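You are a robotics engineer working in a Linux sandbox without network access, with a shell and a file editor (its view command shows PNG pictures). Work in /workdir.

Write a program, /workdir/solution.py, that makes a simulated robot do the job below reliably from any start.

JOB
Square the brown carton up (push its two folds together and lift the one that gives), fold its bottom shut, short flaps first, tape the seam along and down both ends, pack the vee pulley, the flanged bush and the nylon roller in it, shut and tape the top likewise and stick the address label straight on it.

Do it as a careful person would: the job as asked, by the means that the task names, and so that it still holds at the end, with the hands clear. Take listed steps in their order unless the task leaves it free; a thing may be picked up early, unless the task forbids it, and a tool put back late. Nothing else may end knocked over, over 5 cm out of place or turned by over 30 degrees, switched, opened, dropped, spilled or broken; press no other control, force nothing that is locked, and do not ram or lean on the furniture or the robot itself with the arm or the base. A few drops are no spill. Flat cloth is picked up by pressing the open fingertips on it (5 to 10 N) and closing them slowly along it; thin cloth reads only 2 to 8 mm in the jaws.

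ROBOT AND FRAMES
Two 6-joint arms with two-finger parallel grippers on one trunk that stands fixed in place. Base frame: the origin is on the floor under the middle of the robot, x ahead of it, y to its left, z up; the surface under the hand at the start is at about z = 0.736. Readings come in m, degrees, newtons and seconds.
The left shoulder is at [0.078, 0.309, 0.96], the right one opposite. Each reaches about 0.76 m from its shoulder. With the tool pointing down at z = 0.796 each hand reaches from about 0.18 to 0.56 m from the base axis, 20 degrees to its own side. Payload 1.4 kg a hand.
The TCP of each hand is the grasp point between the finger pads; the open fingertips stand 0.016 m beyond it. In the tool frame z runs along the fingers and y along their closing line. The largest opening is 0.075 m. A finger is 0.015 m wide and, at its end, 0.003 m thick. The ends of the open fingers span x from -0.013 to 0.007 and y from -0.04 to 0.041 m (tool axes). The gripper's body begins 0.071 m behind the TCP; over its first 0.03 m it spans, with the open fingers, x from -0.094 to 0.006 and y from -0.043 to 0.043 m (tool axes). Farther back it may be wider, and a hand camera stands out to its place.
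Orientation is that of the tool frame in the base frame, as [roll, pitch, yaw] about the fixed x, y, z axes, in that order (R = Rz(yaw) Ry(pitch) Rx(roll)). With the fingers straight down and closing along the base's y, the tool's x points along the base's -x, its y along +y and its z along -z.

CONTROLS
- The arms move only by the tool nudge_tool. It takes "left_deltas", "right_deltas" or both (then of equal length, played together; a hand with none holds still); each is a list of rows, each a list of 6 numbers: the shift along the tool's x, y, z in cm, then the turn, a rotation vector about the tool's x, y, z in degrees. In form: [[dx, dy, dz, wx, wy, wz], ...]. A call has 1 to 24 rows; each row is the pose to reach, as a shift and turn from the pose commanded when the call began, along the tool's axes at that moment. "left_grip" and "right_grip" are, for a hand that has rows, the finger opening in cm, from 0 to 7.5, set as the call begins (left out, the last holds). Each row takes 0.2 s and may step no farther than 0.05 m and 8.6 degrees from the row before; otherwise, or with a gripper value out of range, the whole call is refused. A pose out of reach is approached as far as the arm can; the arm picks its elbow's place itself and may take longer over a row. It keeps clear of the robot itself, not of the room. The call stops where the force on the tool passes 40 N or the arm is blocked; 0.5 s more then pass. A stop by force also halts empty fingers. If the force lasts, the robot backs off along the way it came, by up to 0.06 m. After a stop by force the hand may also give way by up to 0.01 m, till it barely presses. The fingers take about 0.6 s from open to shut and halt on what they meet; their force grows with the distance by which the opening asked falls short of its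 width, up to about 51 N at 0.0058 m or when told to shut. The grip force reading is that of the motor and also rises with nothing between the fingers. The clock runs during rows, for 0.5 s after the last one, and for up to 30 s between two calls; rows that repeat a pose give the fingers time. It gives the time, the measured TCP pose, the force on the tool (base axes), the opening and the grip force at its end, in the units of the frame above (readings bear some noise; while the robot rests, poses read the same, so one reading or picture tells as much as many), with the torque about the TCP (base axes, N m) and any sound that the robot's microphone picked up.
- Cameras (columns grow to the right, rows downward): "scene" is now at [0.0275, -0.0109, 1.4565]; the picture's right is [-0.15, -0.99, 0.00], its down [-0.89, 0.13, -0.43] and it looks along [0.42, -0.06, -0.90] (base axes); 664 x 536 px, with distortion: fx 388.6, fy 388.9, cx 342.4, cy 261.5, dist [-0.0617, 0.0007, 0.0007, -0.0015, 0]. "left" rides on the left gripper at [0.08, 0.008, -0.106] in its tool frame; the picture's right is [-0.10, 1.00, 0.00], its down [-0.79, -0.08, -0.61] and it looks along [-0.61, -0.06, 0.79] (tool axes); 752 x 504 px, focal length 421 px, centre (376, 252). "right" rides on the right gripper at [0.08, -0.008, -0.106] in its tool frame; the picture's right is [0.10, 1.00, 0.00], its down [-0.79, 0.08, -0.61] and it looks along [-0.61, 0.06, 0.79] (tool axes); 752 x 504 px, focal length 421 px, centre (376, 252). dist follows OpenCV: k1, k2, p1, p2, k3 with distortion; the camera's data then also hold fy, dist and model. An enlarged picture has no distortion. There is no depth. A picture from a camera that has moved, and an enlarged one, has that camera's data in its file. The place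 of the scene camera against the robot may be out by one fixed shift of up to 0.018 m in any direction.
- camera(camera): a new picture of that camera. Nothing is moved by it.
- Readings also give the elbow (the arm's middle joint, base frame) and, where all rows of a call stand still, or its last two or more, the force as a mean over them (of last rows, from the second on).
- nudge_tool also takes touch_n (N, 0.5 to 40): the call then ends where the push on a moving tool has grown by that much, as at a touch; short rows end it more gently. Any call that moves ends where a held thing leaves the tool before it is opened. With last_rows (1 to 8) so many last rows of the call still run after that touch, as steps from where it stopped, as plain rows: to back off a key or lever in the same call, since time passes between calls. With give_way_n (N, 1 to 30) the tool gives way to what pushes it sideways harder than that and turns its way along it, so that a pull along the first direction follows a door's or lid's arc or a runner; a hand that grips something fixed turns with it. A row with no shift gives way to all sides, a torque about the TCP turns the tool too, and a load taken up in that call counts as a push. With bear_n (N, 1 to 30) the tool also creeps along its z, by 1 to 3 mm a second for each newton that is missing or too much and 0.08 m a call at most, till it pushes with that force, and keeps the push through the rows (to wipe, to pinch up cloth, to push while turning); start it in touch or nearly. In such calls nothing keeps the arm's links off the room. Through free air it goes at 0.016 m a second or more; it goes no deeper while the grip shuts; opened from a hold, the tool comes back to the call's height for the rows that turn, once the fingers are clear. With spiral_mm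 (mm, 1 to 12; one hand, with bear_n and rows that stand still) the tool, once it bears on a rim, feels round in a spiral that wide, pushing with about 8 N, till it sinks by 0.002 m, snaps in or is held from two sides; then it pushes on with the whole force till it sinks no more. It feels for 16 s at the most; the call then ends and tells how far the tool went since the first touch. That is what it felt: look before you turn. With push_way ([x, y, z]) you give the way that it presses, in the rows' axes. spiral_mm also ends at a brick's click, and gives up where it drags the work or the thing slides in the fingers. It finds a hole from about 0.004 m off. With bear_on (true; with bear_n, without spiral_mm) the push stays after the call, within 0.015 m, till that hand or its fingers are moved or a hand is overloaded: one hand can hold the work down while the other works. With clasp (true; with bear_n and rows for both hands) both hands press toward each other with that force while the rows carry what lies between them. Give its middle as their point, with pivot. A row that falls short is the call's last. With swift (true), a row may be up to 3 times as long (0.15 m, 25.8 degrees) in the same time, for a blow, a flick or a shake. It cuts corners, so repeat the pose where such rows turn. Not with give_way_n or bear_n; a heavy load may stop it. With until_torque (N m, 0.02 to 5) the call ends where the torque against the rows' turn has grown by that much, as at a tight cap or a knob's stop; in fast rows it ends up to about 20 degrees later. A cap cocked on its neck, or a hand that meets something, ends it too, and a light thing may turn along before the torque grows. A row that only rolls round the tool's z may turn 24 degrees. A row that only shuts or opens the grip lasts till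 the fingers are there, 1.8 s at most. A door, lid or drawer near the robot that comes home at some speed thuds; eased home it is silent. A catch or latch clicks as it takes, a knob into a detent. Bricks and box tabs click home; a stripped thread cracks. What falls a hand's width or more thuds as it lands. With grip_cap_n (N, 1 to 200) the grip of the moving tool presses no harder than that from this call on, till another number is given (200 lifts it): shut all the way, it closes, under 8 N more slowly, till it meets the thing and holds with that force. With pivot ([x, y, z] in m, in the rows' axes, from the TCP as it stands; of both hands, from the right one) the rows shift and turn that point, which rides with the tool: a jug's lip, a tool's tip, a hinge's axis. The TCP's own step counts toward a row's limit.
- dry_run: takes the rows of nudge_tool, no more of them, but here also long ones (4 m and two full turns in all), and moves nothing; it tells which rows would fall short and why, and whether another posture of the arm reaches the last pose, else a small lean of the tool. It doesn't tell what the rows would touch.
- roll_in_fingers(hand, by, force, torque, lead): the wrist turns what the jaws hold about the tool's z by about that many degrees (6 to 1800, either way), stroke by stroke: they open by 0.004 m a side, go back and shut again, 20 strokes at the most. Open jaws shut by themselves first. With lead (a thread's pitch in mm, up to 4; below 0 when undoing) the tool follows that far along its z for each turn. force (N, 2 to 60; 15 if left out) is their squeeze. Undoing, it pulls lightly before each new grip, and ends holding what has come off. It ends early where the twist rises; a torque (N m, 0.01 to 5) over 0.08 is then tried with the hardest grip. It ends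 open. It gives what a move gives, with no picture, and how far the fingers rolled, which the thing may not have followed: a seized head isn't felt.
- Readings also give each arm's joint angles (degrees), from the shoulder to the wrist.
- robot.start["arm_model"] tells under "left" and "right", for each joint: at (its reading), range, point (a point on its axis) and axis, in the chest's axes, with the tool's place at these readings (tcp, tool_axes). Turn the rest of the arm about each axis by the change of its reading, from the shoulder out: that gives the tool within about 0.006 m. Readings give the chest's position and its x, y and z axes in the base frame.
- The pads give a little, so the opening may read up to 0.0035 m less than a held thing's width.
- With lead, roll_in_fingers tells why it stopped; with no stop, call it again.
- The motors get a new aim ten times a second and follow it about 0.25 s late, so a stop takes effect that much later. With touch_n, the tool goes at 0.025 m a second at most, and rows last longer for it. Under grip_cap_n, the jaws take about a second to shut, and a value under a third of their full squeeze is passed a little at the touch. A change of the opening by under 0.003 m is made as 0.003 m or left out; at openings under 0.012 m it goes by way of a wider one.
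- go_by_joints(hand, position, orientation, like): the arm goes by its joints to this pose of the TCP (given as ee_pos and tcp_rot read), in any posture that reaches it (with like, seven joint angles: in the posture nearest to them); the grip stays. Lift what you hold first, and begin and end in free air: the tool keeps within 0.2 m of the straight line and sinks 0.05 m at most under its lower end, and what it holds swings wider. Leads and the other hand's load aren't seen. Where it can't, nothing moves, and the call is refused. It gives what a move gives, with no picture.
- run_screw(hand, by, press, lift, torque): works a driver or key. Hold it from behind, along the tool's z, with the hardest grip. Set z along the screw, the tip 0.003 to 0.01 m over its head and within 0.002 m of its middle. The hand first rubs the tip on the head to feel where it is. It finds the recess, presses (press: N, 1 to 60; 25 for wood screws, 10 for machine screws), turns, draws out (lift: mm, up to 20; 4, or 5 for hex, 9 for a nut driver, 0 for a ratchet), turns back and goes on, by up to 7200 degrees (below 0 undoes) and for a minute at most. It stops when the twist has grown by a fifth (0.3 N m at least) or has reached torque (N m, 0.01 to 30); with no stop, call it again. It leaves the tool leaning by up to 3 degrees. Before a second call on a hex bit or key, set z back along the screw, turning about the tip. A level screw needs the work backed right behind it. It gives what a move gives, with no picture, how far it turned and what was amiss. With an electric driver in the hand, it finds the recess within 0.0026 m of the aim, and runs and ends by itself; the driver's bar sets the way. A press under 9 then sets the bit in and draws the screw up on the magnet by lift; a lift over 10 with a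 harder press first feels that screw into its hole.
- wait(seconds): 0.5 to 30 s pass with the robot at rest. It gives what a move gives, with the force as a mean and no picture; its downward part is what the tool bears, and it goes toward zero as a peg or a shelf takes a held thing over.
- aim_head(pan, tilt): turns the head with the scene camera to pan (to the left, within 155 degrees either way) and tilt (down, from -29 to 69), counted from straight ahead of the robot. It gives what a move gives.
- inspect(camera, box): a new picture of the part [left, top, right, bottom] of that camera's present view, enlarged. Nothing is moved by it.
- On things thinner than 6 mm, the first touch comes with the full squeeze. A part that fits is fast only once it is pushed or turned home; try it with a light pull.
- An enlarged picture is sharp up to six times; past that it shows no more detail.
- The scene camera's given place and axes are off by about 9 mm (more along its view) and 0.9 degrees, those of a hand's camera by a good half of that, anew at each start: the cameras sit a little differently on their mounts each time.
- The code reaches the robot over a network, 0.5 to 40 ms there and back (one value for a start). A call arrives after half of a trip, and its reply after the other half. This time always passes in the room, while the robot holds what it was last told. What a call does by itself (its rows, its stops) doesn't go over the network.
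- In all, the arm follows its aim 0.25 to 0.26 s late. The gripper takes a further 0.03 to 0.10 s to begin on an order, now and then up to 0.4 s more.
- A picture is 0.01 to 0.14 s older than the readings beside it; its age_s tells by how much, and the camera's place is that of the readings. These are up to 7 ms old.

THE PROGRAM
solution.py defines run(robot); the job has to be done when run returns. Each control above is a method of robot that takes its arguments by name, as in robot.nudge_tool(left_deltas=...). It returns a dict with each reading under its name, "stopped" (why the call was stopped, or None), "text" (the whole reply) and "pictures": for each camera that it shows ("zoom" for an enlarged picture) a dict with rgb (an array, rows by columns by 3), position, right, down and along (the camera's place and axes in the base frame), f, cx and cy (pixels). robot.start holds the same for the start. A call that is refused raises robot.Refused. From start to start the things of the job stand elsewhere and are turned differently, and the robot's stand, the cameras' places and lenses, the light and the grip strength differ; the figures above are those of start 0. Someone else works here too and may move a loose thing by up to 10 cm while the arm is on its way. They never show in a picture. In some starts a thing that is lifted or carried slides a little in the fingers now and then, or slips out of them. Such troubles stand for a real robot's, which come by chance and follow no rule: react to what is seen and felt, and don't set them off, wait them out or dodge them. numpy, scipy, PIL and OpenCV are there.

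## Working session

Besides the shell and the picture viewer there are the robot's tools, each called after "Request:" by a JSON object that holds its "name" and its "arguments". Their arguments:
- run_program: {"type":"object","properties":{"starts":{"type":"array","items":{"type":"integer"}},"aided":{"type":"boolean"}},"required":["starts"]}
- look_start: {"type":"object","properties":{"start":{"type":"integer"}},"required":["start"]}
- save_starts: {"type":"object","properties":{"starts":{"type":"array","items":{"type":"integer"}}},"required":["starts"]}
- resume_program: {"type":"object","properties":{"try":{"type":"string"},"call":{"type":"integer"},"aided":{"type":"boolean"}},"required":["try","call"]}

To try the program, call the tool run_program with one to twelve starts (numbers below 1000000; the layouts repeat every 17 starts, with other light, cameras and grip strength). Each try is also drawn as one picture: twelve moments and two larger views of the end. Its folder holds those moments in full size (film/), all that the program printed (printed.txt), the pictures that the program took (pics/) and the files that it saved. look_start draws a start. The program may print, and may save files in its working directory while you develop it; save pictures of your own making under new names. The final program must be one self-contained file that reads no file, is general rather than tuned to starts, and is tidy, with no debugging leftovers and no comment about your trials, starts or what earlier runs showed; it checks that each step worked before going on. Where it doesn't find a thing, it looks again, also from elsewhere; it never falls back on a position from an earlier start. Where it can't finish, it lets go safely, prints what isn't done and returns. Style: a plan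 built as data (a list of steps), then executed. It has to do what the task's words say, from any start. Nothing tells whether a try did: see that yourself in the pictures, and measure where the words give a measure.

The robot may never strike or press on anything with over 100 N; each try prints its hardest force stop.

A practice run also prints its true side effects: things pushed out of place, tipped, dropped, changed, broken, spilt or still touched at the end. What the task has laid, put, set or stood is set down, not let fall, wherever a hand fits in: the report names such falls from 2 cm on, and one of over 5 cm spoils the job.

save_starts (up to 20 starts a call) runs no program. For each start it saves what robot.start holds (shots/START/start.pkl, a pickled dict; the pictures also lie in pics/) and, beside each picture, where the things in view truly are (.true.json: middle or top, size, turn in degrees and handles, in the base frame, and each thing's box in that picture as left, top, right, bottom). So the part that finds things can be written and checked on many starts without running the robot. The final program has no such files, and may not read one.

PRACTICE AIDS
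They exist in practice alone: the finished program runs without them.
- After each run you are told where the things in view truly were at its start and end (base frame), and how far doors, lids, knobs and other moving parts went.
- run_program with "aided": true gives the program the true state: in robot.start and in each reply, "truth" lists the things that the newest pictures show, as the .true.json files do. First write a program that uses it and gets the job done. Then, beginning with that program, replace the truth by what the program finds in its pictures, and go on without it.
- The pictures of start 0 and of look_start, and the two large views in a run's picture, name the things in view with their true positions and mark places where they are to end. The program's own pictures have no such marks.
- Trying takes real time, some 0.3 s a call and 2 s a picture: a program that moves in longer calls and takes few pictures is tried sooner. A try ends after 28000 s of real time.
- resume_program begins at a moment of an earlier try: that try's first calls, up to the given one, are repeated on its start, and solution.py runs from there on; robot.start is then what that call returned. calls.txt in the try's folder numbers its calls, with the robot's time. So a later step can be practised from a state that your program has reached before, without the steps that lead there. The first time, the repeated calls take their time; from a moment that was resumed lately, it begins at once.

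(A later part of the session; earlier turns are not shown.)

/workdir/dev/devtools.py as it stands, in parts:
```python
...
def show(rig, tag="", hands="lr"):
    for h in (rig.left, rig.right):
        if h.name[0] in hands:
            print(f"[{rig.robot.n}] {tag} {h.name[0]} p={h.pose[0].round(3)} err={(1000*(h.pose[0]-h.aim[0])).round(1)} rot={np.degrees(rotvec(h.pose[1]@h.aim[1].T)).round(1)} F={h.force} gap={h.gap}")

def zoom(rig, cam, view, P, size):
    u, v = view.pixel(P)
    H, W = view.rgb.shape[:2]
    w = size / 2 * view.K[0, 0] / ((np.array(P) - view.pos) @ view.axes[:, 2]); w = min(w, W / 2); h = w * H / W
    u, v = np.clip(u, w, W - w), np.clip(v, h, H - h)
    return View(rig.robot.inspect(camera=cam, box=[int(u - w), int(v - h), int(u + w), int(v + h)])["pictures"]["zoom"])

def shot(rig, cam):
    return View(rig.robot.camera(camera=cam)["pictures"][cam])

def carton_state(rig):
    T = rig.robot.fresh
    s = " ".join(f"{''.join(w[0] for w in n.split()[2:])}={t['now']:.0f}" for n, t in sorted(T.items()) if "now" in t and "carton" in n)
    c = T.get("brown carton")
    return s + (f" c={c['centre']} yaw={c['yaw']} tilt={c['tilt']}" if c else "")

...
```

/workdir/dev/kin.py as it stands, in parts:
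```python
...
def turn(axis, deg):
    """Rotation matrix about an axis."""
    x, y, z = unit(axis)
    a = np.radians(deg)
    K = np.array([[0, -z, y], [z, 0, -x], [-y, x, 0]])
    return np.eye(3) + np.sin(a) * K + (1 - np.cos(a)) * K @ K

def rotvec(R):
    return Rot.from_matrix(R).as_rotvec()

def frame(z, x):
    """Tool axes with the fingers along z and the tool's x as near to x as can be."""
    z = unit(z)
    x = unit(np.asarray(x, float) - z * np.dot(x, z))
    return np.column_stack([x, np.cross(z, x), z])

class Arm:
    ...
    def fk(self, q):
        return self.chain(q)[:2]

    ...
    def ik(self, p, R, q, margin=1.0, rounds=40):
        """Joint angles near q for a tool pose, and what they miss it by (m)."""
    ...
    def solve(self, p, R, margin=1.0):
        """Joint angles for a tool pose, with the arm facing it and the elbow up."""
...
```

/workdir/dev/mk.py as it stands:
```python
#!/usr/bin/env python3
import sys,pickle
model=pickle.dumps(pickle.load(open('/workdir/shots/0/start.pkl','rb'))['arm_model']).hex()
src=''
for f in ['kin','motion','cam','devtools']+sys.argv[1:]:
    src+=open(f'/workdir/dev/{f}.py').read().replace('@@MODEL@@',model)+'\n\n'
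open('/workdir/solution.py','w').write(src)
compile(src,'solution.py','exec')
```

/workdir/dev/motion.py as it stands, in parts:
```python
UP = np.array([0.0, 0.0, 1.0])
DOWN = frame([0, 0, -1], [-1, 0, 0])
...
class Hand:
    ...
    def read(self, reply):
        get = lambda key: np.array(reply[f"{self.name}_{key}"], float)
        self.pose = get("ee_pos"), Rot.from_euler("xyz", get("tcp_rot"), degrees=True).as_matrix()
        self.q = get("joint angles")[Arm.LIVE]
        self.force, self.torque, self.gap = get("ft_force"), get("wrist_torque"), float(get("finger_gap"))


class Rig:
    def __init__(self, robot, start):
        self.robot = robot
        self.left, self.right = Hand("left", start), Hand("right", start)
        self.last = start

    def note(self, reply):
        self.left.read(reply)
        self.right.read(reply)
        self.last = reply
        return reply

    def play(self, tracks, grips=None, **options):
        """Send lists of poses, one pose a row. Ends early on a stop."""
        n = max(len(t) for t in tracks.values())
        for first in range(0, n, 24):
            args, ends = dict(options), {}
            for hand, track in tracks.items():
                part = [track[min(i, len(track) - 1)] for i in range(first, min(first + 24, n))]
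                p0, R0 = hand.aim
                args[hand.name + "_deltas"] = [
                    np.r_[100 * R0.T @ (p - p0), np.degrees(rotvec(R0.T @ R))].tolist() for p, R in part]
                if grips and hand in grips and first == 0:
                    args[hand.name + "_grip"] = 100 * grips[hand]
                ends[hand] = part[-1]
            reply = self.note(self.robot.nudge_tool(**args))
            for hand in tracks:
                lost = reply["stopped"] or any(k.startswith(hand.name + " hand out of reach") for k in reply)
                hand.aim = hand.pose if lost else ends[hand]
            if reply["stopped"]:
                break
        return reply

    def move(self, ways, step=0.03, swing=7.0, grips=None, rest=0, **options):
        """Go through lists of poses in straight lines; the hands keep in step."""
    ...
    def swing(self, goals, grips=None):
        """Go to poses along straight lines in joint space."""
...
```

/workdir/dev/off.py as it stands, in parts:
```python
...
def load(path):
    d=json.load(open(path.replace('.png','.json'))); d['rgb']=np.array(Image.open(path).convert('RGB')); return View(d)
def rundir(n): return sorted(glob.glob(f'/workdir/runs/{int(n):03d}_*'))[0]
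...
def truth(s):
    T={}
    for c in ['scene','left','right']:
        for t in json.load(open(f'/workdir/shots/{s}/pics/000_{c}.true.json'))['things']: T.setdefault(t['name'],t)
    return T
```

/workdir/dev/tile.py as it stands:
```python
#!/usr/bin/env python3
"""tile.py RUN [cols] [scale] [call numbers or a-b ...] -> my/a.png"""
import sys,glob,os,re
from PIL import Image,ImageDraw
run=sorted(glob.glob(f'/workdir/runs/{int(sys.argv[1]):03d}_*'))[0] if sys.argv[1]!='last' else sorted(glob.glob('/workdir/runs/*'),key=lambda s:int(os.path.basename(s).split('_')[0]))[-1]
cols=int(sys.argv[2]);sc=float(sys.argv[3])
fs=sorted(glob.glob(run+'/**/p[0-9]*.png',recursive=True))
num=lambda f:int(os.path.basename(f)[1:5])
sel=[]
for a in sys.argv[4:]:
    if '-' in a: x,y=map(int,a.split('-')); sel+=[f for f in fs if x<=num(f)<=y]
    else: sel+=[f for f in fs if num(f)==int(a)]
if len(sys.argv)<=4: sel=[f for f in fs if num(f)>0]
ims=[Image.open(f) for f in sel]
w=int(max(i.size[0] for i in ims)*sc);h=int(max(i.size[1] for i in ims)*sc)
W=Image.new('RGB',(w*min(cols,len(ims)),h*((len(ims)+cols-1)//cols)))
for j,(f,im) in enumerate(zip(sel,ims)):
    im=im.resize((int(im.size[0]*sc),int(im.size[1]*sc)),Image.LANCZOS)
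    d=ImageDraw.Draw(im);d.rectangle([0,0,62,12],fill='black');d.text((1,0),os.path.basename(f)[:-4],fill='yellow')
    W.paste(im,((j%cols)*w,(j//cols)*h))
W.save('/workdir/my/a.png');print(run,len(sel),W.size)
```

View /workdir/my/a.png

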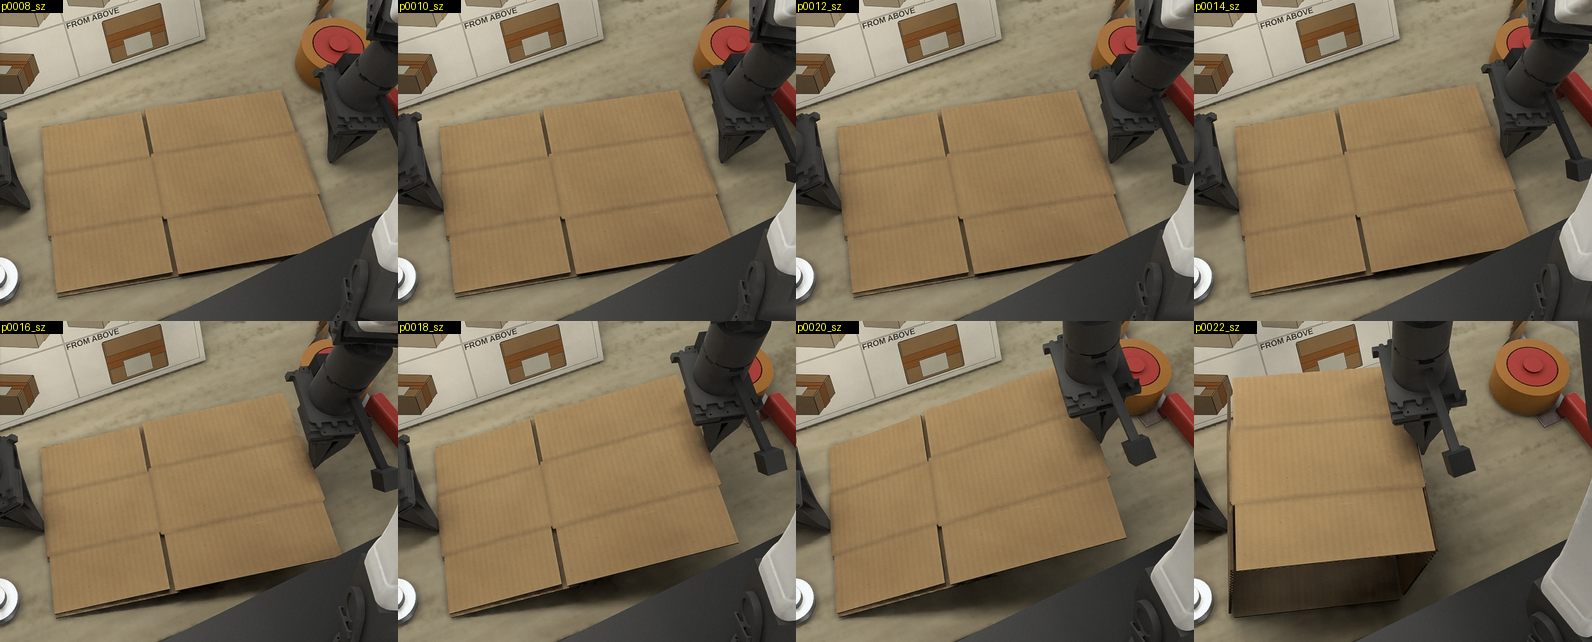

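```bash
cd /workdir && cat > dev/e3.py <<'EOF'
BASE = 21
def main(robot):
    rig = Rig(robot, robot.start); L, R = rig.left, rig.right
    c = np.array([0.361,-0.171,0.736]); u = turn(UP, -105)[:, 0]; w = np.cross(UP, u)
    def tip(P, R): return P - R[:, 2] * 0.016, R
    def lean(d, deg): return frame(d * np.sin(np.radians(deg)) - UP * np.cos(np.radians(deg)), -w)
    A = c - 0.105 * u; B = c + 0.105 * u
    def arc(a, r=0.135): return B + r * (u * np.cos(np.radians(a)) + UP * np.sin(np.radians(a)))
    L.aim = tip(A + 0.005 * u - 0.003 * UP, lean(u, 45)); R.aim = tip(arc(90), lean(-u, 0))
    sv = shot(rig, "scene")
    rig.move({L: tip(A + 0.005 * u - 0.003 * UP, lean(u, 60))}, step=0.008, swing=3); print(carton_state(rig))
    for a in (100, 115, 130):
        rig.move({R: tip(arc(a), lean(-u, 0))}, step=0.008); show(rig, a); print(carton_state(rig))
        zoom(rig, "scene", sv, B - 0.08 * u + 0.05 * UP, 0.5)
        rig.move({R: tip(arc(65, 0.145), lean(-u, 0))}, step=0.008); print("released", carton_state(rig))
        rig.note(robot.wait(seconds=10)); print("10 s", carton_state(rig))
    zoom(rig, "scene", sv, B - 0.08 * u + 0.05 * UP, 0.5)
EOF
dev/mk.py e3
```

```text
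(no output)
```

Request:
{"name": "resume_program", "arguments": {"try": "005_start0", "call": 21, "aided": true}}

```text
start 0: the program ran to its end; ended at 74 s after 15 calls; force stops 0; side effects: pk carton right is still touched; pk carton left is still touched; picture: runs/006_start0/film.png
truly, at the start (base frame, m): brown carton middle [0.361, -0.171, 0.738], turned -105.0 degrees; vee pulley middle [0.318, 0.02, 0.75], turned -1.0 degrees; brown carton inside top [0.32, -0.159, 0.814], turned -105.0 degrees; flanged bush middle [0.392, 0.043, 0.751], turned -118.0 degrees; nylon roller middle [0.286, 0.132, 0.752], turned 162.0 degrees; address label middle [0.454, 0.148, 0.811], turned -85.0 degrees; brown carton left bottom flap middle [0.289, -0.12, 0.744], turned to 0.0 degrees (shut 90.0, open 0.0); brown carton front bottom flap middle [0.278, -0.148, 0.738], turned to 0.0 degrees (shut 90.0, open 0.0); brown carton left wall middle [0.369, -0.142, 0.744], turned to 2.0 degrees (shut 90.0, open 0.0); top nut middle [0.36, 0.481, 0.743], turned 87.0 degrees; brown carton back bottom flap middle [0.238, -0.292, 0.747], turned to 0.0 degrees (shut 90.0, open 0.0); brown carton back wall middle [0.321, -0.315, 0.747], turned to 178.0 degrees (shut 90.0, open 0.0); die spring middle [0.463, 0.437, 0.761], turned -93.0 degrees; brown carton left top flap middle [0.448, -0.164, 0.744], turned to 0.0 degrees (shut 90.0, open 0.0); brown carton front top flap middle [0.444, -0.194, 0.738], turned to 0.0 degrees (shut 90.0, open 0.0); brown carton back top flap middle [0.404, -0.338, 0.747], turned to 0.0 degrees (shut 90.0, open 0.0)
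truly, at the end (base frame, m): brown carton middle [0.357, -0.166, 0.738], turned -107.0 degrees; vee pulley middle [0.318, 0.02, 0.75], turned -1.0 degrees; flanged bush middle [0.392, 0.043, 0.751], turned -118.0 degrees; nylon roller middle [0.286, 0.132, 0.752], turned 162.0 degrees; address label middle [0.454, 0.148, 0.811], turned -85.0 degrees; brown carton left wall middle [0.379, -0.093, 0.811], turned to 66.6 degrees (shut 90.0, open 0.0); brown carton right wall middle [0.317, -0.297, 0.807], turned to 66.6 degrees (shut 90.0, open 0.0); brown carton left top flap middle [0.458, -0.117, 0.81], turned to 0.8 degrees (shut 90.0, open 0.0); brown carton back wall middle [0.339, -0.224, 0.879], turned to 113.4 degrees (shut 90.0, open 0.0); brown carton left bottom flap middle [0.3, -0.069, 0.811], turned to 0.0 degrees (shut 90.0, open 0.0); brown carton right bottom flap middle [0.238, -0.273, 0.807], turned to -0.0 degrees (shut 90.0, open 0.0); brown carton back top flap middle [0.422, -0.249, 0.879], turned to 0.0 degrees (shut 90.0, open 0.0); brown carton back bottom flap middle [0.256, -0.199, 0.879], turned to 0.0 degrees (shut 90.0, open 0.0); brown carton front bottom flap middle [0.274, -0.141, 0.739], turned to 0.4 degrees (shut 90.0, open 0.0); label feeder middle [0.487, 0.151, 0.773], turned -85.0 degrees; red tape gun middle [0.387, -0.553, 0.765], turned 0.0 degrees
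truly, parts that move: brown carton left bottom flap turns from 90 (shut) to 0 (open) degrees: 0 at the start, 0 to 0 on the way, 0 at the end; brown carton front bottom flap turns from 90 (shut) to 0 (open) degrees: 0 at the start, 0 to 0.4 on the way, 0.4 at the end; brown carton left wall turns from 90 (shut) to 0 (open) degrees: 2 at the start, 2 to 126.1 on the way, 66.6 at the end; brown carton back bottom flap turns from 90 (shut) to 0 (open) degrees: 0 at the start, 0 to 0 on the way, 0 at the end; brown carton back wall turns from 90 (shut) to 0 (open) degrees: 178 at the start, 53.9 to 178 on the way, 113.4 at the end; brown carton left top flap turns from 90 (shut) to 0 (open) degrees: 0 at the start, 0 to 0.8 on the way, 0.8 at the end; brown carton front top flap turns from 90 (shut) to 0 (open) degrees: 0 at the start, 0 to 0.3 on the way, 0.3 at the end; brown carton back top flap turns from 90 (shut) to 0 (open) degrees: 0 at the start, 0 to 0 on the way, 0 at the end
  [23] nudge_tool stopped=None {'the left wrist leant on something, up to 10 N': ''}
bbf=0 btf=0 bw=97 fbf=0 ftf=0 lbf=0 ltf=0 lw=83 rbf=-0 c=[0.359, -0.16, 0.738] yaw=-108.0 tilt=0
[24] 100 l p=[ 0.403 -0.054  0.747] err=[12.9  6.5  6.1] rot=[ 1.4 -2.1  1.4] F=[0.8 2.4 1.2] gap=0.0
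[24] 100 r p=[ 0.332 -0.261  0.888] err=[ -8.1 -11.    2.8] rot=[-2.4  1.2  0.2] F=[ 0.1 -2.2  1.7] gap=0.0
bbf=0 btf=0 bw=86 fbf=0 ftf=0 lbf=0 ltf=0 lw=94 rbf=-0 c=[0.36, -0.161, 0.739] yaw=-108.0 tilt=1
released bbf=0 btf=0 bw=117 fbf=0 ftf=0 lbf=0 ltf=0 lw=63 rbf=-0 rw=63 c=[0.36, -0.166, 0.742] yaw=-106.0 tilt=2
  [27] wait stopped=None {'left_mean force': [0.61, 1.06, 0.93], 'right_mean force': [1.91, -0.36, -0.22]}
10 s bbf=0 btf=0 bw=117 fbf=0 ftf=0 lbf=0 ltf=0 lw=63 rbf=-0 rw=63 c=[0.36, -0.166, 0.742] yaw=-106.0 tilt=2
[28] 115 l p=[ 0.401 -0.058  0.748] err=[10.4  3.3  6.7] rot=[ 1.  -2.3  0.9] F=[ 1.5  0.6 -0.4] gap=0.0
[28] 115 r p=[ 0.343 -0.225  0.875] err=[-5.6 -8.1  1. ] rot=[-1.3  0.7  0.4] F=[-3.5 -2.   1. ] gap=0.0
bbf=0 btf=0 bw=67 fbf=0 ftf=0 lbf=0 ltf=0 lw=113 rbf=-0 rw=113 c=[0.358, -0.165, 0.742] yaw=-107.0 tilt=0
released bbf=0 btf=0 bw=114 ftf=0 lbf=0 ltf=0 lw=66 rbf=-0 rtf=-0 rw=66 c=[0.359, -0.166, 0.738] yaw=-107.0 tilt=0
  [31] wait stopped=None {'left_mean force': [0.64, 0.95, 0.96], 'right_mean force': [2.12, -0.22, 0.1]}
10 s bbf=0 btf=0 bw=114 ftf=0 lbf=0 ltf=0 lw=66 rbf=-0 rtf=-0 rw=66 c=[0.359, -0.166, 0.738] yaw=-107.0 tilt=0
[32] 130 l p=[ 0.402 -0.057  0.748] err=[11.2  4.1  7. ] rot=[ 0.9 -2.2  1. ] F=[0.4 2.2 0.5] gap=0.0
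[32] 130 r p=[ 0.347 -0.205  0.857] err=[ -9.7 -16.    1.2] rot=[-2.7  1.8  0.6] F=[-2.6 -3.9  0.5] gap=0.0
btf=0 bw=54 fbf=0 ftf=0 lbf=0 ltf=1 lw=126 rbf=-0 rtf=-0 rw=126 c=[0.356, -0.164, 0.74] yaw=-108.0 tilt=1
released bbf=0 btf=0 bw=113 ftf=0 lbf=0 ltf=1 lw=67 rbf=-0 rtf=-0 rw=67 c=[0.357, -0.166, 0.738] yaw=-107.0 tilt=0
  [35] wait stopped=None {'left_mean force': [0.44, 0.9, 1.01], 'right_mean force': [2.03, 0.0, -0.1]}
10 s bbf=0 btf=0 bw=113 ftf=0 lbf=0 ltf=1 lw=67 rbf=-0 rtf=-0 rw=67 c=[0.357, -0.166, 0.738] yaw=-107.0 tilt=0
```

```bash
cd /workdir; dev/tile.py last 4 0.6 23-100
```

```text
/workdir/runs/006_start0 4 (1592, 321)
```

View /workdir/my/a.png

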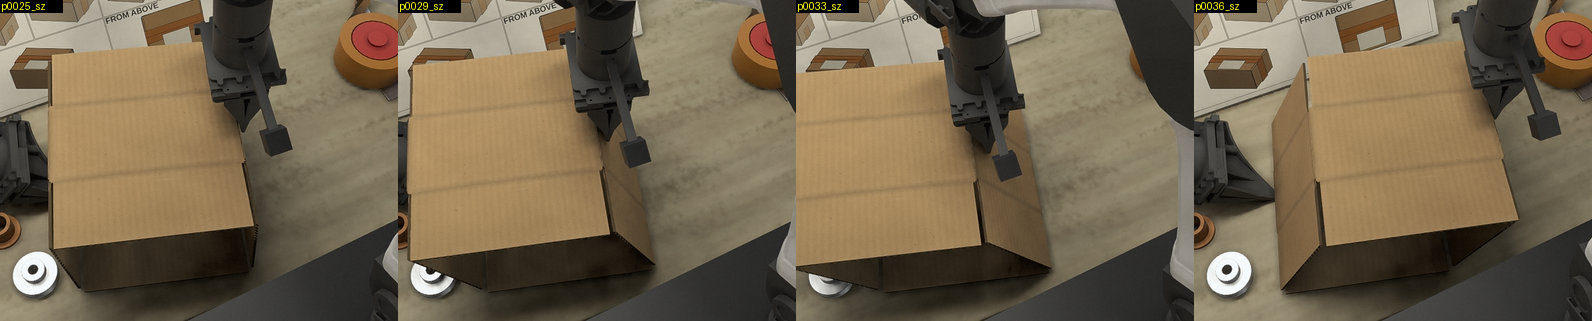

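```bash
cd /workdir && cat > dev/e4.py <<'EOF'
BASE = 21
def main(robot):
    rig = Rig(robot, robot.start); L, R = rig.left, rig.right
    c = np.array([0.361,-0.171,0.736]); u = turn(UP, -105)[:, 0]; w = np.cross(UP, u)
    def tip(P, R): return P - R[:, 2] * 0.016, R
    def lean(d, deg): return frame(d * np.sin(np.radians(deg)) - UP * np.cos(np.radians(deg)), -w)
    A = c - 0.105 * u; B = c + 0.105 * u
    def arc(a, r=0.135): return B + r * (u * np.cos(np.radians(a)) + UP * np.sin(np.radians(a)))
    L.aim = tip(A + 0.005 * u - 0.003 * UP, lean(u, 45)); R.aim = tip(arc(90), lean(-u, 0))
    sv = shot(rig, "scene")
    rig.move({L: tip(A + 0.005 * u - 0.003 * UP, lean(u, 55))}, step=0.008, swing=3); print(carton_state(rig))
    for a in (97, 128):
        rig.move({R: [tip(arc(b), lean(-u, 0)) for b in ((a,) if a < 100 else (45, 70, 90, 110, a))]}, step=0.015); print(carton_state(rig))
        for b in (70, 50, 30):
            rig.move({R: [tip(arc(k, 0.145), lean(-u, 0)) for k in ((95, b) if b == 70 else (b,))]}, step=0.015); print("released", b, carton_state(rig))
    zoom(rig, "scene", sv, B - 0.0 * u + 0.05 * UP, 0.5)
    rig.move({R: [tip(arc(30, 0.17), lean(-u, 0)), tip(arc(30, 0.17) + 0.1 * UP, lean(-u, 0))]}); print("off", carton_state(rig))
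    T = robot.truth["brown carton back bottom flap"]; P = np.array(T["pivot"])
    def farc(a, r=0.05): return P + r * (-w * np.cos(np.radians(a)) - UP * np.sin(np.radians(a)))
    Rf = frame(-UP, u)
    rig.move({R: tip(farc(0) + 0.05 * UP, frame(-UP, -u))})
    Rf = frame(-UP, -u)
    for a in (30, 60, 90):
        rig.move({R: [tip(farc(b), Rf) for b in range(0, a + 1, 30)]}, step=0.015); print(a, carton_state(rig))
        if a == 90: zoom(rig, "scene", sv, B - 0.0 * u + 0.05 * UP, 0.5)
        rig.move({R: [tip(farc(b, 0.055), Rf) for b in range(a - 30, -31, -30)]}, step=0.015); print("rel", carton_state(rig))
    zoom(rig, "scene", sv, B - 0.0 * u + 0.05 * UP, 0.5)
EOF
dev/mk.py e4
```

```text
(no output)
```

Request:
{"name": "resume_program", "arguments": {"try": "005_start0", "call": 21, "aided": true}}

```text
start 0: the program ran to its end; ended at 48 s after 21 calls; force stops 0; side effects: pk carton is still touched; pk carton back bottom is still touched; picture: runs/007_start0/film.png
truly, at the start (base frame, m): brown carton middle [0.361, -0.171, 0.738], turned -105.0 degrees; vee pulley middle [0.318, 0.02, 0.75], turned -1.0 degrees; brown carton inside top [0.32, -0.159, 0.814], turned -105.0 degrees; flanged bush middle [0.392, 0.043, 0.751], turned -118.0 degrees; nylon roller middle [0.286, 0.132, 0.752], turned 162.0 degrees; address label middle [0.454, 0.148, 0.811], turned -85.0 degrees; brown carton left bottom flap middle [0.289, -0.12, 0.744], turned to 0.0 degrees (shut 90.0, open 0.0); brown carton front bottom flap middle [0.278, -0.148, 0.738], turned to 0.0 degrees (shut 90.0, open 0.0); brown carton left wall middle [0.369, -0.142, 0.744], turned to 2.0 degrees (shut 90.0, open 0.0); top nut middle [0.36, 0.481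, 0.743], turned 87.0 degrees; brown carton back bottom flap middle [0.238, -0.292, 0.747], turned to 0.0 degrees (shut 90.0, open 0.0); brown carton back wall middle [0.321, -0.315, 0.747], turned to 178.0 degrees (shut 90.0, open 0.0); die spring middle [0.463, 0.437, 0.761], turned -93.0 degrees; brown carton left top flap middle [0.448, -0.164, 0.744], turned to 0.0 degrees (shut 90.0, open 0.0); brown carton front top flap middle [0.444, -0.194, 0.738], turned to 0.0 degrees (shut 90.0, open 0.0); brown carton back top flap middle [0.404, -0.338, 0.747], turned to 0.0 degrees (shut 90.0, open 0.0)
truly, at the end (base frame, m): brown carton middle [0.383, -0.176, 0.738], turned -115.0 degrees; vee pulley middle [0.318, 0.02, 0.75], turned -1.0 degrees; flanged bush middle [0.392, 0.043, 0.751], turned -118.0 degrees; nylon roller middle [0.286, 0.132, 0.752], turned 162.0 degrees; address label middle [0.454, 0.148, 0.811], turned -85.0 degrees; brown carton back bottom flap middle [0.252, -0.25, 0.826], turned to 1.9 degrees (shut 90.0, open 0.0); brown carton left wall middle [0.402, -0.136, 0.784], turned to 34.9 degrees (shut 90.0, open 0.0); brown carton back wall middle [0.33, -0.287, 0.827], turned to 145.1 degrees (shut 90.0, open 0.0); brown carton left bottom flap middle [0.328, -0.101, 0.784], turned to 0.0 degrees (shut 90.0, open 0.0); brown carton right bottom flap middle [0.237, -0.293, 0.78], turned to -1.6 degrees (shut 90.0, open 0.0); brown carton front bottom flap middle [0.305, -0.139, 0.738], turned to 1.1 degrees (shut 90.0, open 0.0); brown carton left top flap middle [0.477, -0.171, 0.784], turned to 0.3 degrees (shut 90.0, open 0.0); brown carton front top flap middle [0.461, -0.213, 0.738], turned to 0.3 degrees (shut 90.0, open 0.0);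 brown carton back top flap middle [0.408, -0.324, 0.827], turned to 0.0 degrees (shut 90.0, open 0.0); label feeder middle [0.487, 0.151, 0.773], turned -85.0 degrees; leaflet middle [0.654, -0.189, 0.869], turned -92.0 degrees
truly, parts that move: brown carton left bottom flap turns from 90 (shut) to 0 (open) degrees: 0 at the start, 0 to 0 on the way, 0 at the end; brown carton front bottom flap turns from 90 (shut) to 0 (open) degrees: 0 at the start, 0 to 1.1 on the way, 1.1 at the end; brown carton left wall turns from 90 (shut) to 0 (open) degrees: 2 at the start, 2 to 126.7 on the way, 34.9 at the end; brown carton back bottom flap turns from 90 (shut) to 0 (open) degrees: 0 at the start, 0 to 1.9 on the way, 1.9 at the end; brown carton back wall turns from 90 (shut) to 0 (open) degrees: 178 at the start, 53.3 to 178 on the way, 145.1 at the end; brown carton left top flap turns from 90 (shut) to 0 (open) degrees: 0 at the start, 0 to 0.3 on the way, 0.3 at the end; brown carton front top flap turns from 90 (shut) to 0 (open) degrees: 0 at the start, 0 to 0.3 on the way, 0.3 at the end; brown carton back top flap turns from 90 (shut) to 0 (open) degrees: 0 at the start, 0 to 0 on the way, 0 at the end
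=0 btf=0 bw=53 fbf=0 lbf=0 ltf=0 lw=127 rbf=-0 rw=127 c=[0.358, -0.172, 0.742] yaw=-108.0 tilt=2
released 70 bbf=0 btf=0 bw=109 fbf=0 lbf=0 ltf=0 lw=71 rbf=-0 rw=71 c=[0.365, -0.169, 0.738] yaw=-105.0 tilt=0
released 50 bbf=0 btf=0 bw=117 fbf=0 lbf=0 ltf=0 lw=63 rbf=-0 rw=63 c=[0.365, -0.169, 0.738] yaw=-105.0 tilt=0
released 30 bbf=0 btf=0 bw=117 fbf=0 lbf=0 ltf=0 lw=63 rbf=-0 rw=63 c=[0.365, -0.169, 0.738] yaw=-105.0 tilt=0
off bbf=0 btf=0 bw=117 fbf=0 lbf=0 ltf=0 lw=63 rbf=-0 rtf=-0 rw=63 c=[0.365, -0.169, 0.738] yaw=-105.0 tilt=0
  [34] nudge_tool stopped=None {'right hand out of reach, approached as far as the arm can': 'row 13 (row 13: joint 6 at its end (1 is at the shoulder); short by 0.003 m and 1.0 degrees)'}
  [35] nudge_tool stopped=None {'right hand out of reach, approached as far as the arm can': 'row 2 (row 2: joint 6 at its end (1 is at the shoulder); short by 0.007 m and 1.0 degrees)'}
30 bbf=0 btf=0 bw=117 fbf=0 lbf=0 ltf=0 lw=63 rbf=-0 rtf=-0 rw=63 c=[0.365, -0.169, 0.738] yaw=-105.0 tilt=0
  [36] nudge_tool stopped=None {'right hand out of reach, approached as far as the arm can': 'row 1 (row 1: joint 6 at its end (1 is at the shoulder); short by 0.006 m and 1.0 degrees)'}
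rel bbf=0 btf=0 bw=117 fbf=0 lbf=0 ltf=0 lw=63 rbf=-0 rtf=-0 rw=63 c=[0.365, -0.169, 0.738] yaw=-105.0 tilt=0
  [37] nudge_tool stopped=None {'right hand out of reach, approached as far as the arm can': 'row 1 (row 1: joint 6 at its end (1 is at the shoulder); short by 0.008 m and 1.0 degrees)'}
60 bbf=0 btf=0 bw=117 fbf=0 lbf=0 ltf=0 lw=63 rbf=-0 rtf=-0 rw=63 c=[0.365, -0.169, 0.738] yaw=-105.0 tilt=0
  [38] nudge_tool stopped=None {'right hand out of reach, approached as far as the arm can': 'row 2 (row 2: joint 6 at its end (1 is at the shoulder); short by 0.012 m and 1.0 degrees)'}
rel bbf=0 btf=0 bw=117 fbf=0 lbf=0 ltf=0 lw=63 rbf=-0 rtf=-0 rw=63 c=[0.365, -0.169, 0.738] yaw=-105.0 tilt=0
  [39] nudge_tool stopped=None {'right hand out of reach, approached as far as the arm can': 'row 1 (row 1: joint 6 at its end (1 is at the shoulder); short by 0.01 m and 1.0 degrees)'}
90 bbf=0 btf=0 bw=117 fbf=0 lbf=0 ltf=0 lw=63 rbf=-0 rtf=-0 rw=63 c=[0.365, -0.169, 0.738] yaw=-105.0 tilt=0
  [41] nudge_tool stopped=None {'right hand out of reach, approached as far as the arm can': 'row 6 (row 6: joint 6 at its end (1 is at the shoulder); short by 0.008 m and 0.0 degrees)'}
rel bbf=2 btf=0 bw=145 fbf=1 lbf=0 ltf=0 lw=35 rbf=-2 rw=35 c=[0.383, -0.176, 0.738] yaw=-115.0 tilt=0
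```

```bash
cd /workdir; dev/tile.py last 4 0.6 23-100
```

```text
/workdir/runs/007_start0 3 (1194, 321)
```

View /workdir/my/a.png

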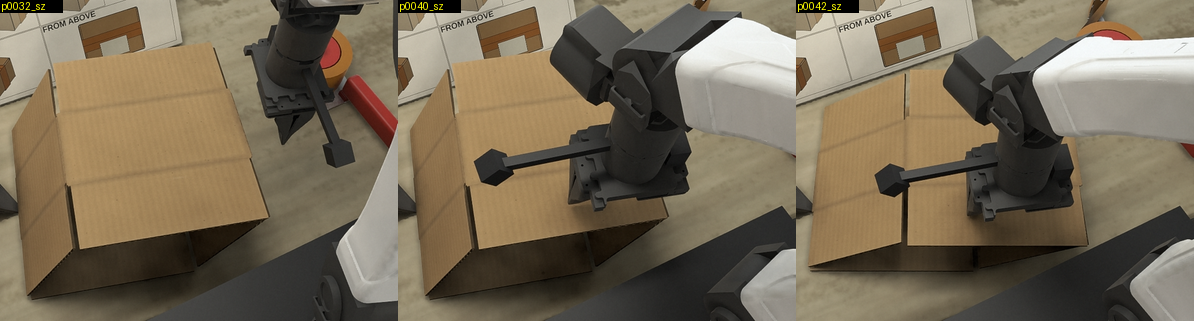

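```bash
cd /workdir && head -7 runs/007*/printed.txt; python3 - <<'EOF'
exec(open('/workdir/dev/off.py').read())
log=pickle.load(open(glob.glob(rundir(7)+'/**/log.pkl',recursive=True)[0],'rb'))
for n,name,kw,r in log:
    if n>=33 and name=='nudge_tool': print(n,r['clock'],r['right_ee_pos'],r['right_tcp_rot'],r['right_ft_force'],np.round(kw['right_deltas'][-1],1),len(kw['right_deltas']))
    if n==24:
        for t in r['truth']:
            if 'carton' in t['name']: print({k:v for k,v in t.items() if k not in('box','moves','shut_open')})
for t in log[-1][3]['truth']:
    if 'leaf' in t['name']: print(t)
EOF
```

```text
bbf=0 btf=0 bw=98 fbf=0 lbf=0 ltf=0 lw=82 rbf=-0 rw=82 c=[0.362, -0.158, 0.738] yaw=-109.0 tilt=0
bbf=0 btf=0 bw=90 fbf=0 lbf=0 ltf=0 lw=90 rbf=-0 rw=90 c=[0.362, -0.158, 0.739] yaw=-109.0 tilt=1
released 70 bbf=0 btf=0 bw=113 fbf=0 lbf=0 ltf=0 lw=67 rbf=-0 rw=67 c=[0.362, -0.165, 0.742] yaw=-107.0 tilt=2
released 50 bbf=0 btf=0 bw=133 fbf=0 lbf=0 ltf=0 lw=47 rbf=-0 rw=47 c=[0.363, -0.166, 0.738] yaw=-106.0 tilt=0
released 30 bbf=0 btf=0 bw=147 fbf=0 lbf=0 ltf=0 lw=33 rbf=-0 rw=33 c=[0.363, -0.167, 0.738] yaw=-106.0 tilt=0
bbf=0 btf=0 bw=53 fbf=0 lbf=0 ltf=0 lw=127 rbf=-0 rw=127 c=[0.358, -0.172, 0.742] yaw=-108.0 tilt=2
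released 70 bbf=0 btf=0 bw=109 fbf=0 lbf=0 ltf=0 lw=71 rbf=-0 rw=71 c=[0.365, -0.169, 0.738] yaw=-105.0 tilt=0
{'name': 'brown carton', 'centre': [0.362, -0.158, 0.739], 'size': [0.21, 0.096, 0.004], 'yaw': -109.0, 'tilt': 1, 'foot_top_z': [0.736, 0.741]}
{'name': 'brown carton left wall', 'centre': [0.396, -0.058, 0.817], 'axis': [-0.95, 0.32, 0.0], 'pivot': [0.395, -0.06, 0.892], 'now': 89.8}
{'name': 'brown carton right wall', 'centre': [0.327, -0.26, 0.815], 'axis': [-0.95, 0.32, 0.0], 'pivot': [0.328, -0.257, 0.739], 'now': 89.8}
{'name': 'brown carton left bottom flap', 'centre': [0.318, -0.031, 0.817], 'handles': [[0.289, -0.022, 0.841]], 'axis': [0.0, -0.01, 1.0], 'pivot': [0.354, -0.043, 0.817], 'now': 0.0}
{'name': 'brown carton left top flap', 'centre': [0.474, -0.084, 0.817], 'handles': [[0.502, -0.094, 0.817]], 'axis': [0.0, 0.01, -1.0], 'pivot': [0.438, -0.072, 0.817], 'now': 0.0}
{'name': 'brown carton back wall', 'centre': [0.361, -0.16, 0.892], 'axis': [-0.95, 0.32, 0.0], 'pivot': [0.327, -0.259, 0.889], 'now': 90.2}
{'name': 'brown carton right bottom flap', 'centre': [0.249, -0.234, 0.814], 'handles': [[0.221, -0.224, 0.79]], 'axis': [0.0, 0.01, -1.0], 'pivot': [0.285, -0.246, 0.814], 'now': -0.0}
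{'name': 'brown carton back top flap', 'centre': [0.443, -0.187, 0.892], 'handles': [[0.471, -0.197, 0.892]], 'axis': [0.32, 0.95, 0.01], 'pivot': [0.407, -0.175, 0.892], 'now': 0.0}
{'name': 'brown carton back bottom flap', 'centre': [0.279, -0.132, 0.892], 'handles': [[0.24, -0.155, 0.892]], 'axis': [-0.32, -0.95, -0.01], 'pivot': [0.316, -0.144, 0.892], 'now': 0.0}
{'name': 'brown carton front bottom flap', 'centre': [0.28, -0.13, 0.739], 'handles': [[0.263, -0.089, 0.739]], 'axis': [0.32, 0.95, 0.01], 'pivot': [0.316, -0.143, 0.739], 'now': 0.3}
33 39.0 [0.2947, -0.4157, 0.931] [-179.1, -1.0, 164.7] [0.7, -0.1, -1.9] [ -0.   -2.2 -11.2   0.    0.    0. ] 5
34 42.1 [0.2557, -0.211, 0.9421] [179.7, -0.4, 77.2] [1.9, 0.2, 1.1] [ 9.6 18.7 -0.4  0.   0.  90. ] 13
35 43.0 [0.2496, -0.2133, 0.9234] [-179.4, 0.1, 77.0] [0.9, -0.1, 0.5] [ 0.   0.2  7.6  0.3 -0.4  2.2] 6
36 43.7 [0.2494, -0.2136, 0.919] [-179.5, 0.0, 76.9] [-0.5, 0.5, 0.9] [ 0.5  0.4  0.5 -0.6  0.1  2. ] 5
37 44.5 [0.2502, -0.214, 0.9111] [-180.0, -0.2, 76.7] [-0.3, 0.2, 0.9] [ 0.4  2.7  7.1 -0.5  0.   1.9] 6
38 45.4 [0.2528, -0.2142, 0.9008] [179.9, -0.3, 76.4] [-0.6, 1.1, 2.4] [ 0.5  0.3 -0.7 -0.  -0.2  1.7] 8
39 46.1 [0.2525, -0.2141, 0.8998] [179.9, -0.3, 76.4] [-0.6, 0.3, 1.4] [ 0.3  4.8  6.   0.1 -0.3  1.4] 7
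41 47.9 [0.2611, -0.2222, 0.8427] [-178.0, 2.1, 74.7] [1.7, -1.4, 0.7] [ 0.5  0.  -1.9  0.1 -0.3  1.4] 11
```

```bash
cd /workdir && python3 - <<'EOF'
s=open('dev/motion.py').read()
s=s.replace('''        n = max(len(t) for t in tracks.values())
        for first''','''        n = max(len(t) for t in tracks.values())
        tracks = {hand: hand.within_reach(track) for hand, track in tracks.items()}
        for first''')
s=s.replace('''

class Rig:''','''
    def within_reach(self, track):
        q, out, worst = self.arm.ik(*self.aim, self.q, margin=0)[0], [], 0
        for pose in track:
            q, miss = self.arm.ik(*pose, q)
            out.append(pose if miss < 2e-4 else self.arm.fk(q))
            if miss > max(worst, 0.002):
                worst, bad = miss, q
        if worst:
            print(f"  {self.name} clipped by {worst:.3f} at {bad.round(0)}")
        return out


class Rig:''')
open('dev/motion.py','w').write(s)
exec(open('/workdir/dev/off.py').read())
log=pickle.load(open(glob.glob(rundir(7)+'/**/log.pkl',recursive=True)[0],'rb'))
for n,name,kw,r in log:
    if n in(34,39): print(r['right_joint angles'])
# gun pose feasibility
def gun_tool(tilt, gx=-0.065):
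    # tool pose in gun frame (origin roller centre)
    return np.array([gx-0.141,0.032,-0.002]), turn([0,1,0],-tilt)@DOWN
for tilt in (0,25,45):
  pt,Rt=gun_tool(tilt)
  for az in (120,150,180):
    t=turn(UP,az)[:,0]; zg=np.cross(UP,t)
    for C in ([0.42,-0.12],[0.46,-0.2],[0.42,-0.02]):
      out=[]
      for z in (0.836,0.91):
        for s,dz,pitch in ((-0.117,-0.05,-20),(0,0.012,-10),(0.117,-0.05,45)):
            # pitch>0: nose points against travel
            xg=-UP*np.cos(np.radians(pitch))-t*np.sin(np.radians(pitch))
            Rg=np.column_stack([xg,np.cross(zg,xg),zg]); P=np.r_[C,z+dz]+s*t
            q,m=AR.solve(P+Rg@pt,Rg@Rt)
            out.append(int(np.min(np.minimum(q-AR.range[:,0],AR.range[:,1]-q))) if m<1e-3 else -int(m*1000))
      print(tilt,az,C,out,q.round(0), (-Rg[:,1]@t).round(2))
EOF
```

```text
[13.7, -17.9, 0.0, 128.3, 69.1, 89.8, 116.5]
[13.1, -16.5, 0.0, 137.2, 59.1, 89.8, 116.6]
0 120 [0.42, -0.12] [-168, -189, -90, -152, -189, -64] [ 68.  17. 146. -73. 128. 117.] 0.71
0 120 [0.46, -0.2] [-150, -187, -140, -150, -187, -64] [ 52.   9. 158. -77. 112. 117.] 0.71
0 120 [0.42, -0.02] [-167, -189, -64, -153, -189, -64] [ 73.  31. 122. -63. 133. 117.] 0.71
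0 150 [0.42, -0.12] [-145, -182, -168, -145, -182, -63] [ 55.  -8. 174. -77.  85. 117.] 0.71
0 150 [0.46, -0.2] [-134, -170, -141, -134, -170, -77] [ 24. -16. 174. -73.  55. 117.] 0.71
0 150 [0.42, -0.02] [-150, -187, -118, -150, -187, -64] [ 68.  11. 155. -76.  98. 117.] 0.71
0 180 [0.42, -0.12] [-55, -72, -51, -55, -69, -64] [  6. -18. 174. -66.   6. 117.] 0.71
0 180 [0.46, -0.2] [-38, -115, -40, -37, -111, -120] [-18.  26. 129.  87.  18. -44.] 0.71
0 180 [0.42, -0.02] [-129, -163, -105, -129, -163, -64] [ 37.  -2. 171. -78.  37. 117.] 0.71
25 120 [0.42, -0.12] [-183, -212, -155, -183, -212, -155] [ 74.   6. 131. -14. 148. 117.] 0.71
25 120 [0.46, -0.2] [-149, -179, -123, -149, -179, -123] [ 62.  -6. 145. -23. 137. 117.] 0.71
25 120 [0.42, -0.02] [-203, -190, -167, -203, -190, -167] [ 78.  25. 105.  -5. 151. 117.] 0.71
25 150 [0.42, -0.12] [-76, -111, -89, -76, -111, -89] [ 72. -34. 163. -19. 119. 117.] 0.71
25 150 [0.46, -0.2] [-17, -47, -90, -32, -47, -55] [ 43. -55. 168.  -6.  91. 117.] 0.71
25 150 [0.42, -0.02] [-144, -168, -99, -144, -168, -99] [ 79.  -6. 145. -29. 125. 117.] 0.71
25 180 [0.42, -0.12] [-58, 8, -44, -67, -46, 11] [  7. -62. 164.  24.  31. 100.] 0.71
25 180 [0.46, -0.2] [-89, -115, 16, -95, -143, 11] [-26. -15. 142.  77.  19.  18.] 0.71
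25 180 [0.42, -0.02] [-63, -24, -44, -82, -24, -28] [ 49. -43. 165. -14.  68. 117.] 0.71
45 120 [0.42, -0.12] [-119, -180, -140, -119, -180, -140] [  78.   21.   95.   54.  150. -117.] 0.71
45 120 [0.46, -0.2] [-81, -135, -194, -81, -135, -194] [  69.    5.  118.   35.  148. -117.] 0.71
45 120 [0.42, -0.02] [-176, -200, -126, -176, -200, -126] [  81.   47.   54.   73.  150. -117.] 0.71
45 150 [0.42, -0.12] [-17, -60, -155, -79, -60, -155] [ 80. -29. 144.  19. 135. 117.] 0.71
45 150 [0.46, -0.2] [-44, -6, -99, -63, -6, -99] [ 60. -48. 153.  20. 120. 117.] 0.71
45 150 [0.42, -0.02] [-75, -120, -166, -76, -120, -166] [ 83.  -4. 127.  14. 138. 117.] 0.71
45 180 [0.42, -0.12] [-80, -36, 2, -94, -137, 6] [ 29. -72. 155.  39.  68. 112.] 0.71
45 180 [0.46, -0.2] [-108, -138, 13, -121, -159, 26] [-25. -44. 145.  62.  31.  55.] 0.71
45 180 [0.42, -0.02] [-80, 4, -49, -98, -95, -49] [ 66. -46. 154.  13.  99. 117.] 0.71
```

```bash
cd /workdir && python3 - <<'EOF'
exec(open('/workdir/dev/off.py').read())
def gun_tool(tilt, gx=-0.05):
    return np.array([gx-0.141,0.032,-0.002]), turn([0,1,0],-tilt)@frame([0,0,-1],[1,0,0])
for tilt in (0,25):
  pt,Rt=gun_tool(tilt)
  for az in (90,120,150):
    t=turn(UP,az)[:,0]; zg=np.cross(UP,t)
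    for C in ([0.42,-0.12],[0.46,-0.2],[0.42,-0.02]):
      out=[]
      for z in (0.836,0.91):
        for s,dz,pitch in ((-0.117,-0.05,-20),(0.117,-0.05,55),(0,0.012,-10)):
            xg=-UP*np.cos(np.radians(pitch))-t*np.sin(np.radians(pitch))
            Rg=np.column_stack([xg,np.cross(zg,xg),zg]); P=np.r_[C,z+dz]+s*t
            q,m=AR.solve(P+Rg@pt,Rg@Rt)
            out.append(int(np.min(np.minimum(q-AR.range[:,0],AR.range[:,1]-q))) if m<1e-3 else -int(m*1000))
      print(tilt,az,C,out,q.round(0))
EOF
```

```text
0 90 [0.42, -0.12] [6, 20, 20, 15, 20, 33] [ 29. -27. 141. -25. 119.  10.]
0 90 [0.46, -0.2] [12, 25, 22, 28, 29, 35] [  7. -23. 139. -26.  97.  10.]
0 90 [0.42, -0.02] [6, 16, 32, 16, 16, 41] [ 47. -11. 131. -30. 137.  10.]
0 120 [0.42, -0.12] [19, 9, 26, 37, 26, 38] [  8. -18. 136. -28.  68.  10.]
0 120 [0.46, -0.2] [27, -4, 34, 32, 22, 46] [ -9.  -8. 129. -31.  51.  10.]
0 120 [0.42, -0.02] [18, 25, 32, 37, 37, 44] [ 28. -10. 131. -30.  88.  10.]
0 150 [0.42, -0.12] [18, -93, 28, 18, 5, 28] [  0.   1. 120. -31.  30.  10.]
0 150 [0.46, -0.2] [11, -103, 16, 11, -46, 16] [-12.  11. 109. -30.  18.  10.]
0 150 [0.42, -0.02] [30, -11, 39, 30, 21, 44] [ 17.   5. 117. -31.  47.  10.]
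25 90 [0.42, -0.12] [27, -27, 43, 40, -38, 60] [ 23. -19. 115.  20. 106.  19.]
25 90 [0.46, -0.2] [41, 15, 46, 53, 15, 63] [  3. -15. 112.  17.  89.  11.]
25 90 [0.42, -0.02] [24, -77, 54, 38, -81, 55] [ 40.  -7. 105.  22. 122.  28.]
25 120 [0.42, -0.12] [39, 21, 51, 39, 21, 64] [  8. -10. 107.  19.  66.  -1.]
25 120 [0.46, -0.2] [33, 29, 51, 33, 29, 51] [-7. -0. 98. 24. 53. -9.]
25 120 [0.42, -0.02] [52, 20, 56, 52, 20, 72] [ 26.  -3. 103.  16.  82.   7.]
25 150 [0.42, -0.12] [25, 17, 35, 17, 26, 35] [  4.  10.  84.  39.  38. -26.]
25 150 [0.46, -0.2] [-35, -3, 28, -52, 13, 28] [ -8.  25.  62.  60.  30. -41.]
25 150 [0.42, -0.02] [32, 38, 47, 32, 38, 47] [ 19.  13.  83.  28.  49. -12.]
```

```bash
cd /workdir && cat >> dev/motion.py <<'EOF'

    def settle(self, goals, rounds=2, tol=0.003):
        """Shift the aim by what the hand falls short of a pose, till it is there."""
        for _ in range(rounds):
            aims = {h: (h.aim[0] + 0.8 * (p - h.pose[0]), Rot.from_rotvec(0.8 * rotvec(R @ h.pose[1].T)).as_matrix() @ h.aim[1])
                    for h, (p, R) in goals.items() if np.linalg.norm(p - h.pose[0]) > tol}
            if aims:
                self.move(aims)

    def grip(self, hand, gap, **options):
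        return self.play({hand: [hand.aim] * 3}, {hand: gap}, **options)
EOF
cat > dev/e5.py <<'EOF'
def gun(rig):
    g = rig.robot.fresh.get("red tape gun")
    print("   gun", {k: v for k, v in g.items() if k not in ("name", "box", "size")} if g else None, [n for n in rig.robot.fresh if "tape" in n])
def main(robot):
    rig = Rig(robot, robot.start); L, R = rig.left, rig.right
    rig.note(robot.aim_head(pan=-35, tilt=52))
    Rt = turn(UP, -22) @ frame([0, 0, -1], [1, 0, 0]); P = np.array([0.337, -0.571, 0.759])
    rig.swing({R: (P + 0.1 * UP, Rt)}); show(rig, "", "r"); print(R.q)
    sv = shot(rig, "scene"); shot(rig, "right"); gun(rig)
    rig.move({R: (P, Rt)}, step=0.02); rig.settle({R: (P, Rt)}); show(rig, "", "r")
    rig.grip(R, 0); show(rig, "", "r"); shot(rig, "right"); gun(rig)
    rig.move({R: (P + 0.12 * UP, Rt)}, step=0.015, rest=3); show(rig, "", "r"); shot(rig, "right"); gun(rig)
    print(R.q - R.arm.ik(*R.aim, R.q)[0], R.torque)
    t = turn(UP, 120)[:, 0]; zg = np.cross(UP, t)
    def pose(P, pitch):
        xg = -UP * np.cos(np.radians(pitch)) - t * np.sin(np.radians(pitch))
        Rg = np.column_stack([xg, np.cross(zg, xg), zg])
        return P + Rg @ [-0.191, 0.032, -0.006], Rg @ frame([0, 0, -1], [1, 0, 0])
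    rig.move({R: (P + 0.2 * UP, turn([0.6, 0.8, 0], -30) @ Rt)})
    rig.swing({R: pose(np.array([0.42, -0.25, 0.85]), 0)}); show(rig, "", "r"); rig.note(robot.wait(seconds=1))
    print(R.q - R.arm.ik(*R.aim, R.q)[0], R.torque)
    shot(rig, "right"); gun(rig)
    zoom(rig, "scene", sv, [0.42, -0.25, 0.95], 0.5)
EOF
dev/mk.py e5
```

```text
(no output)
```

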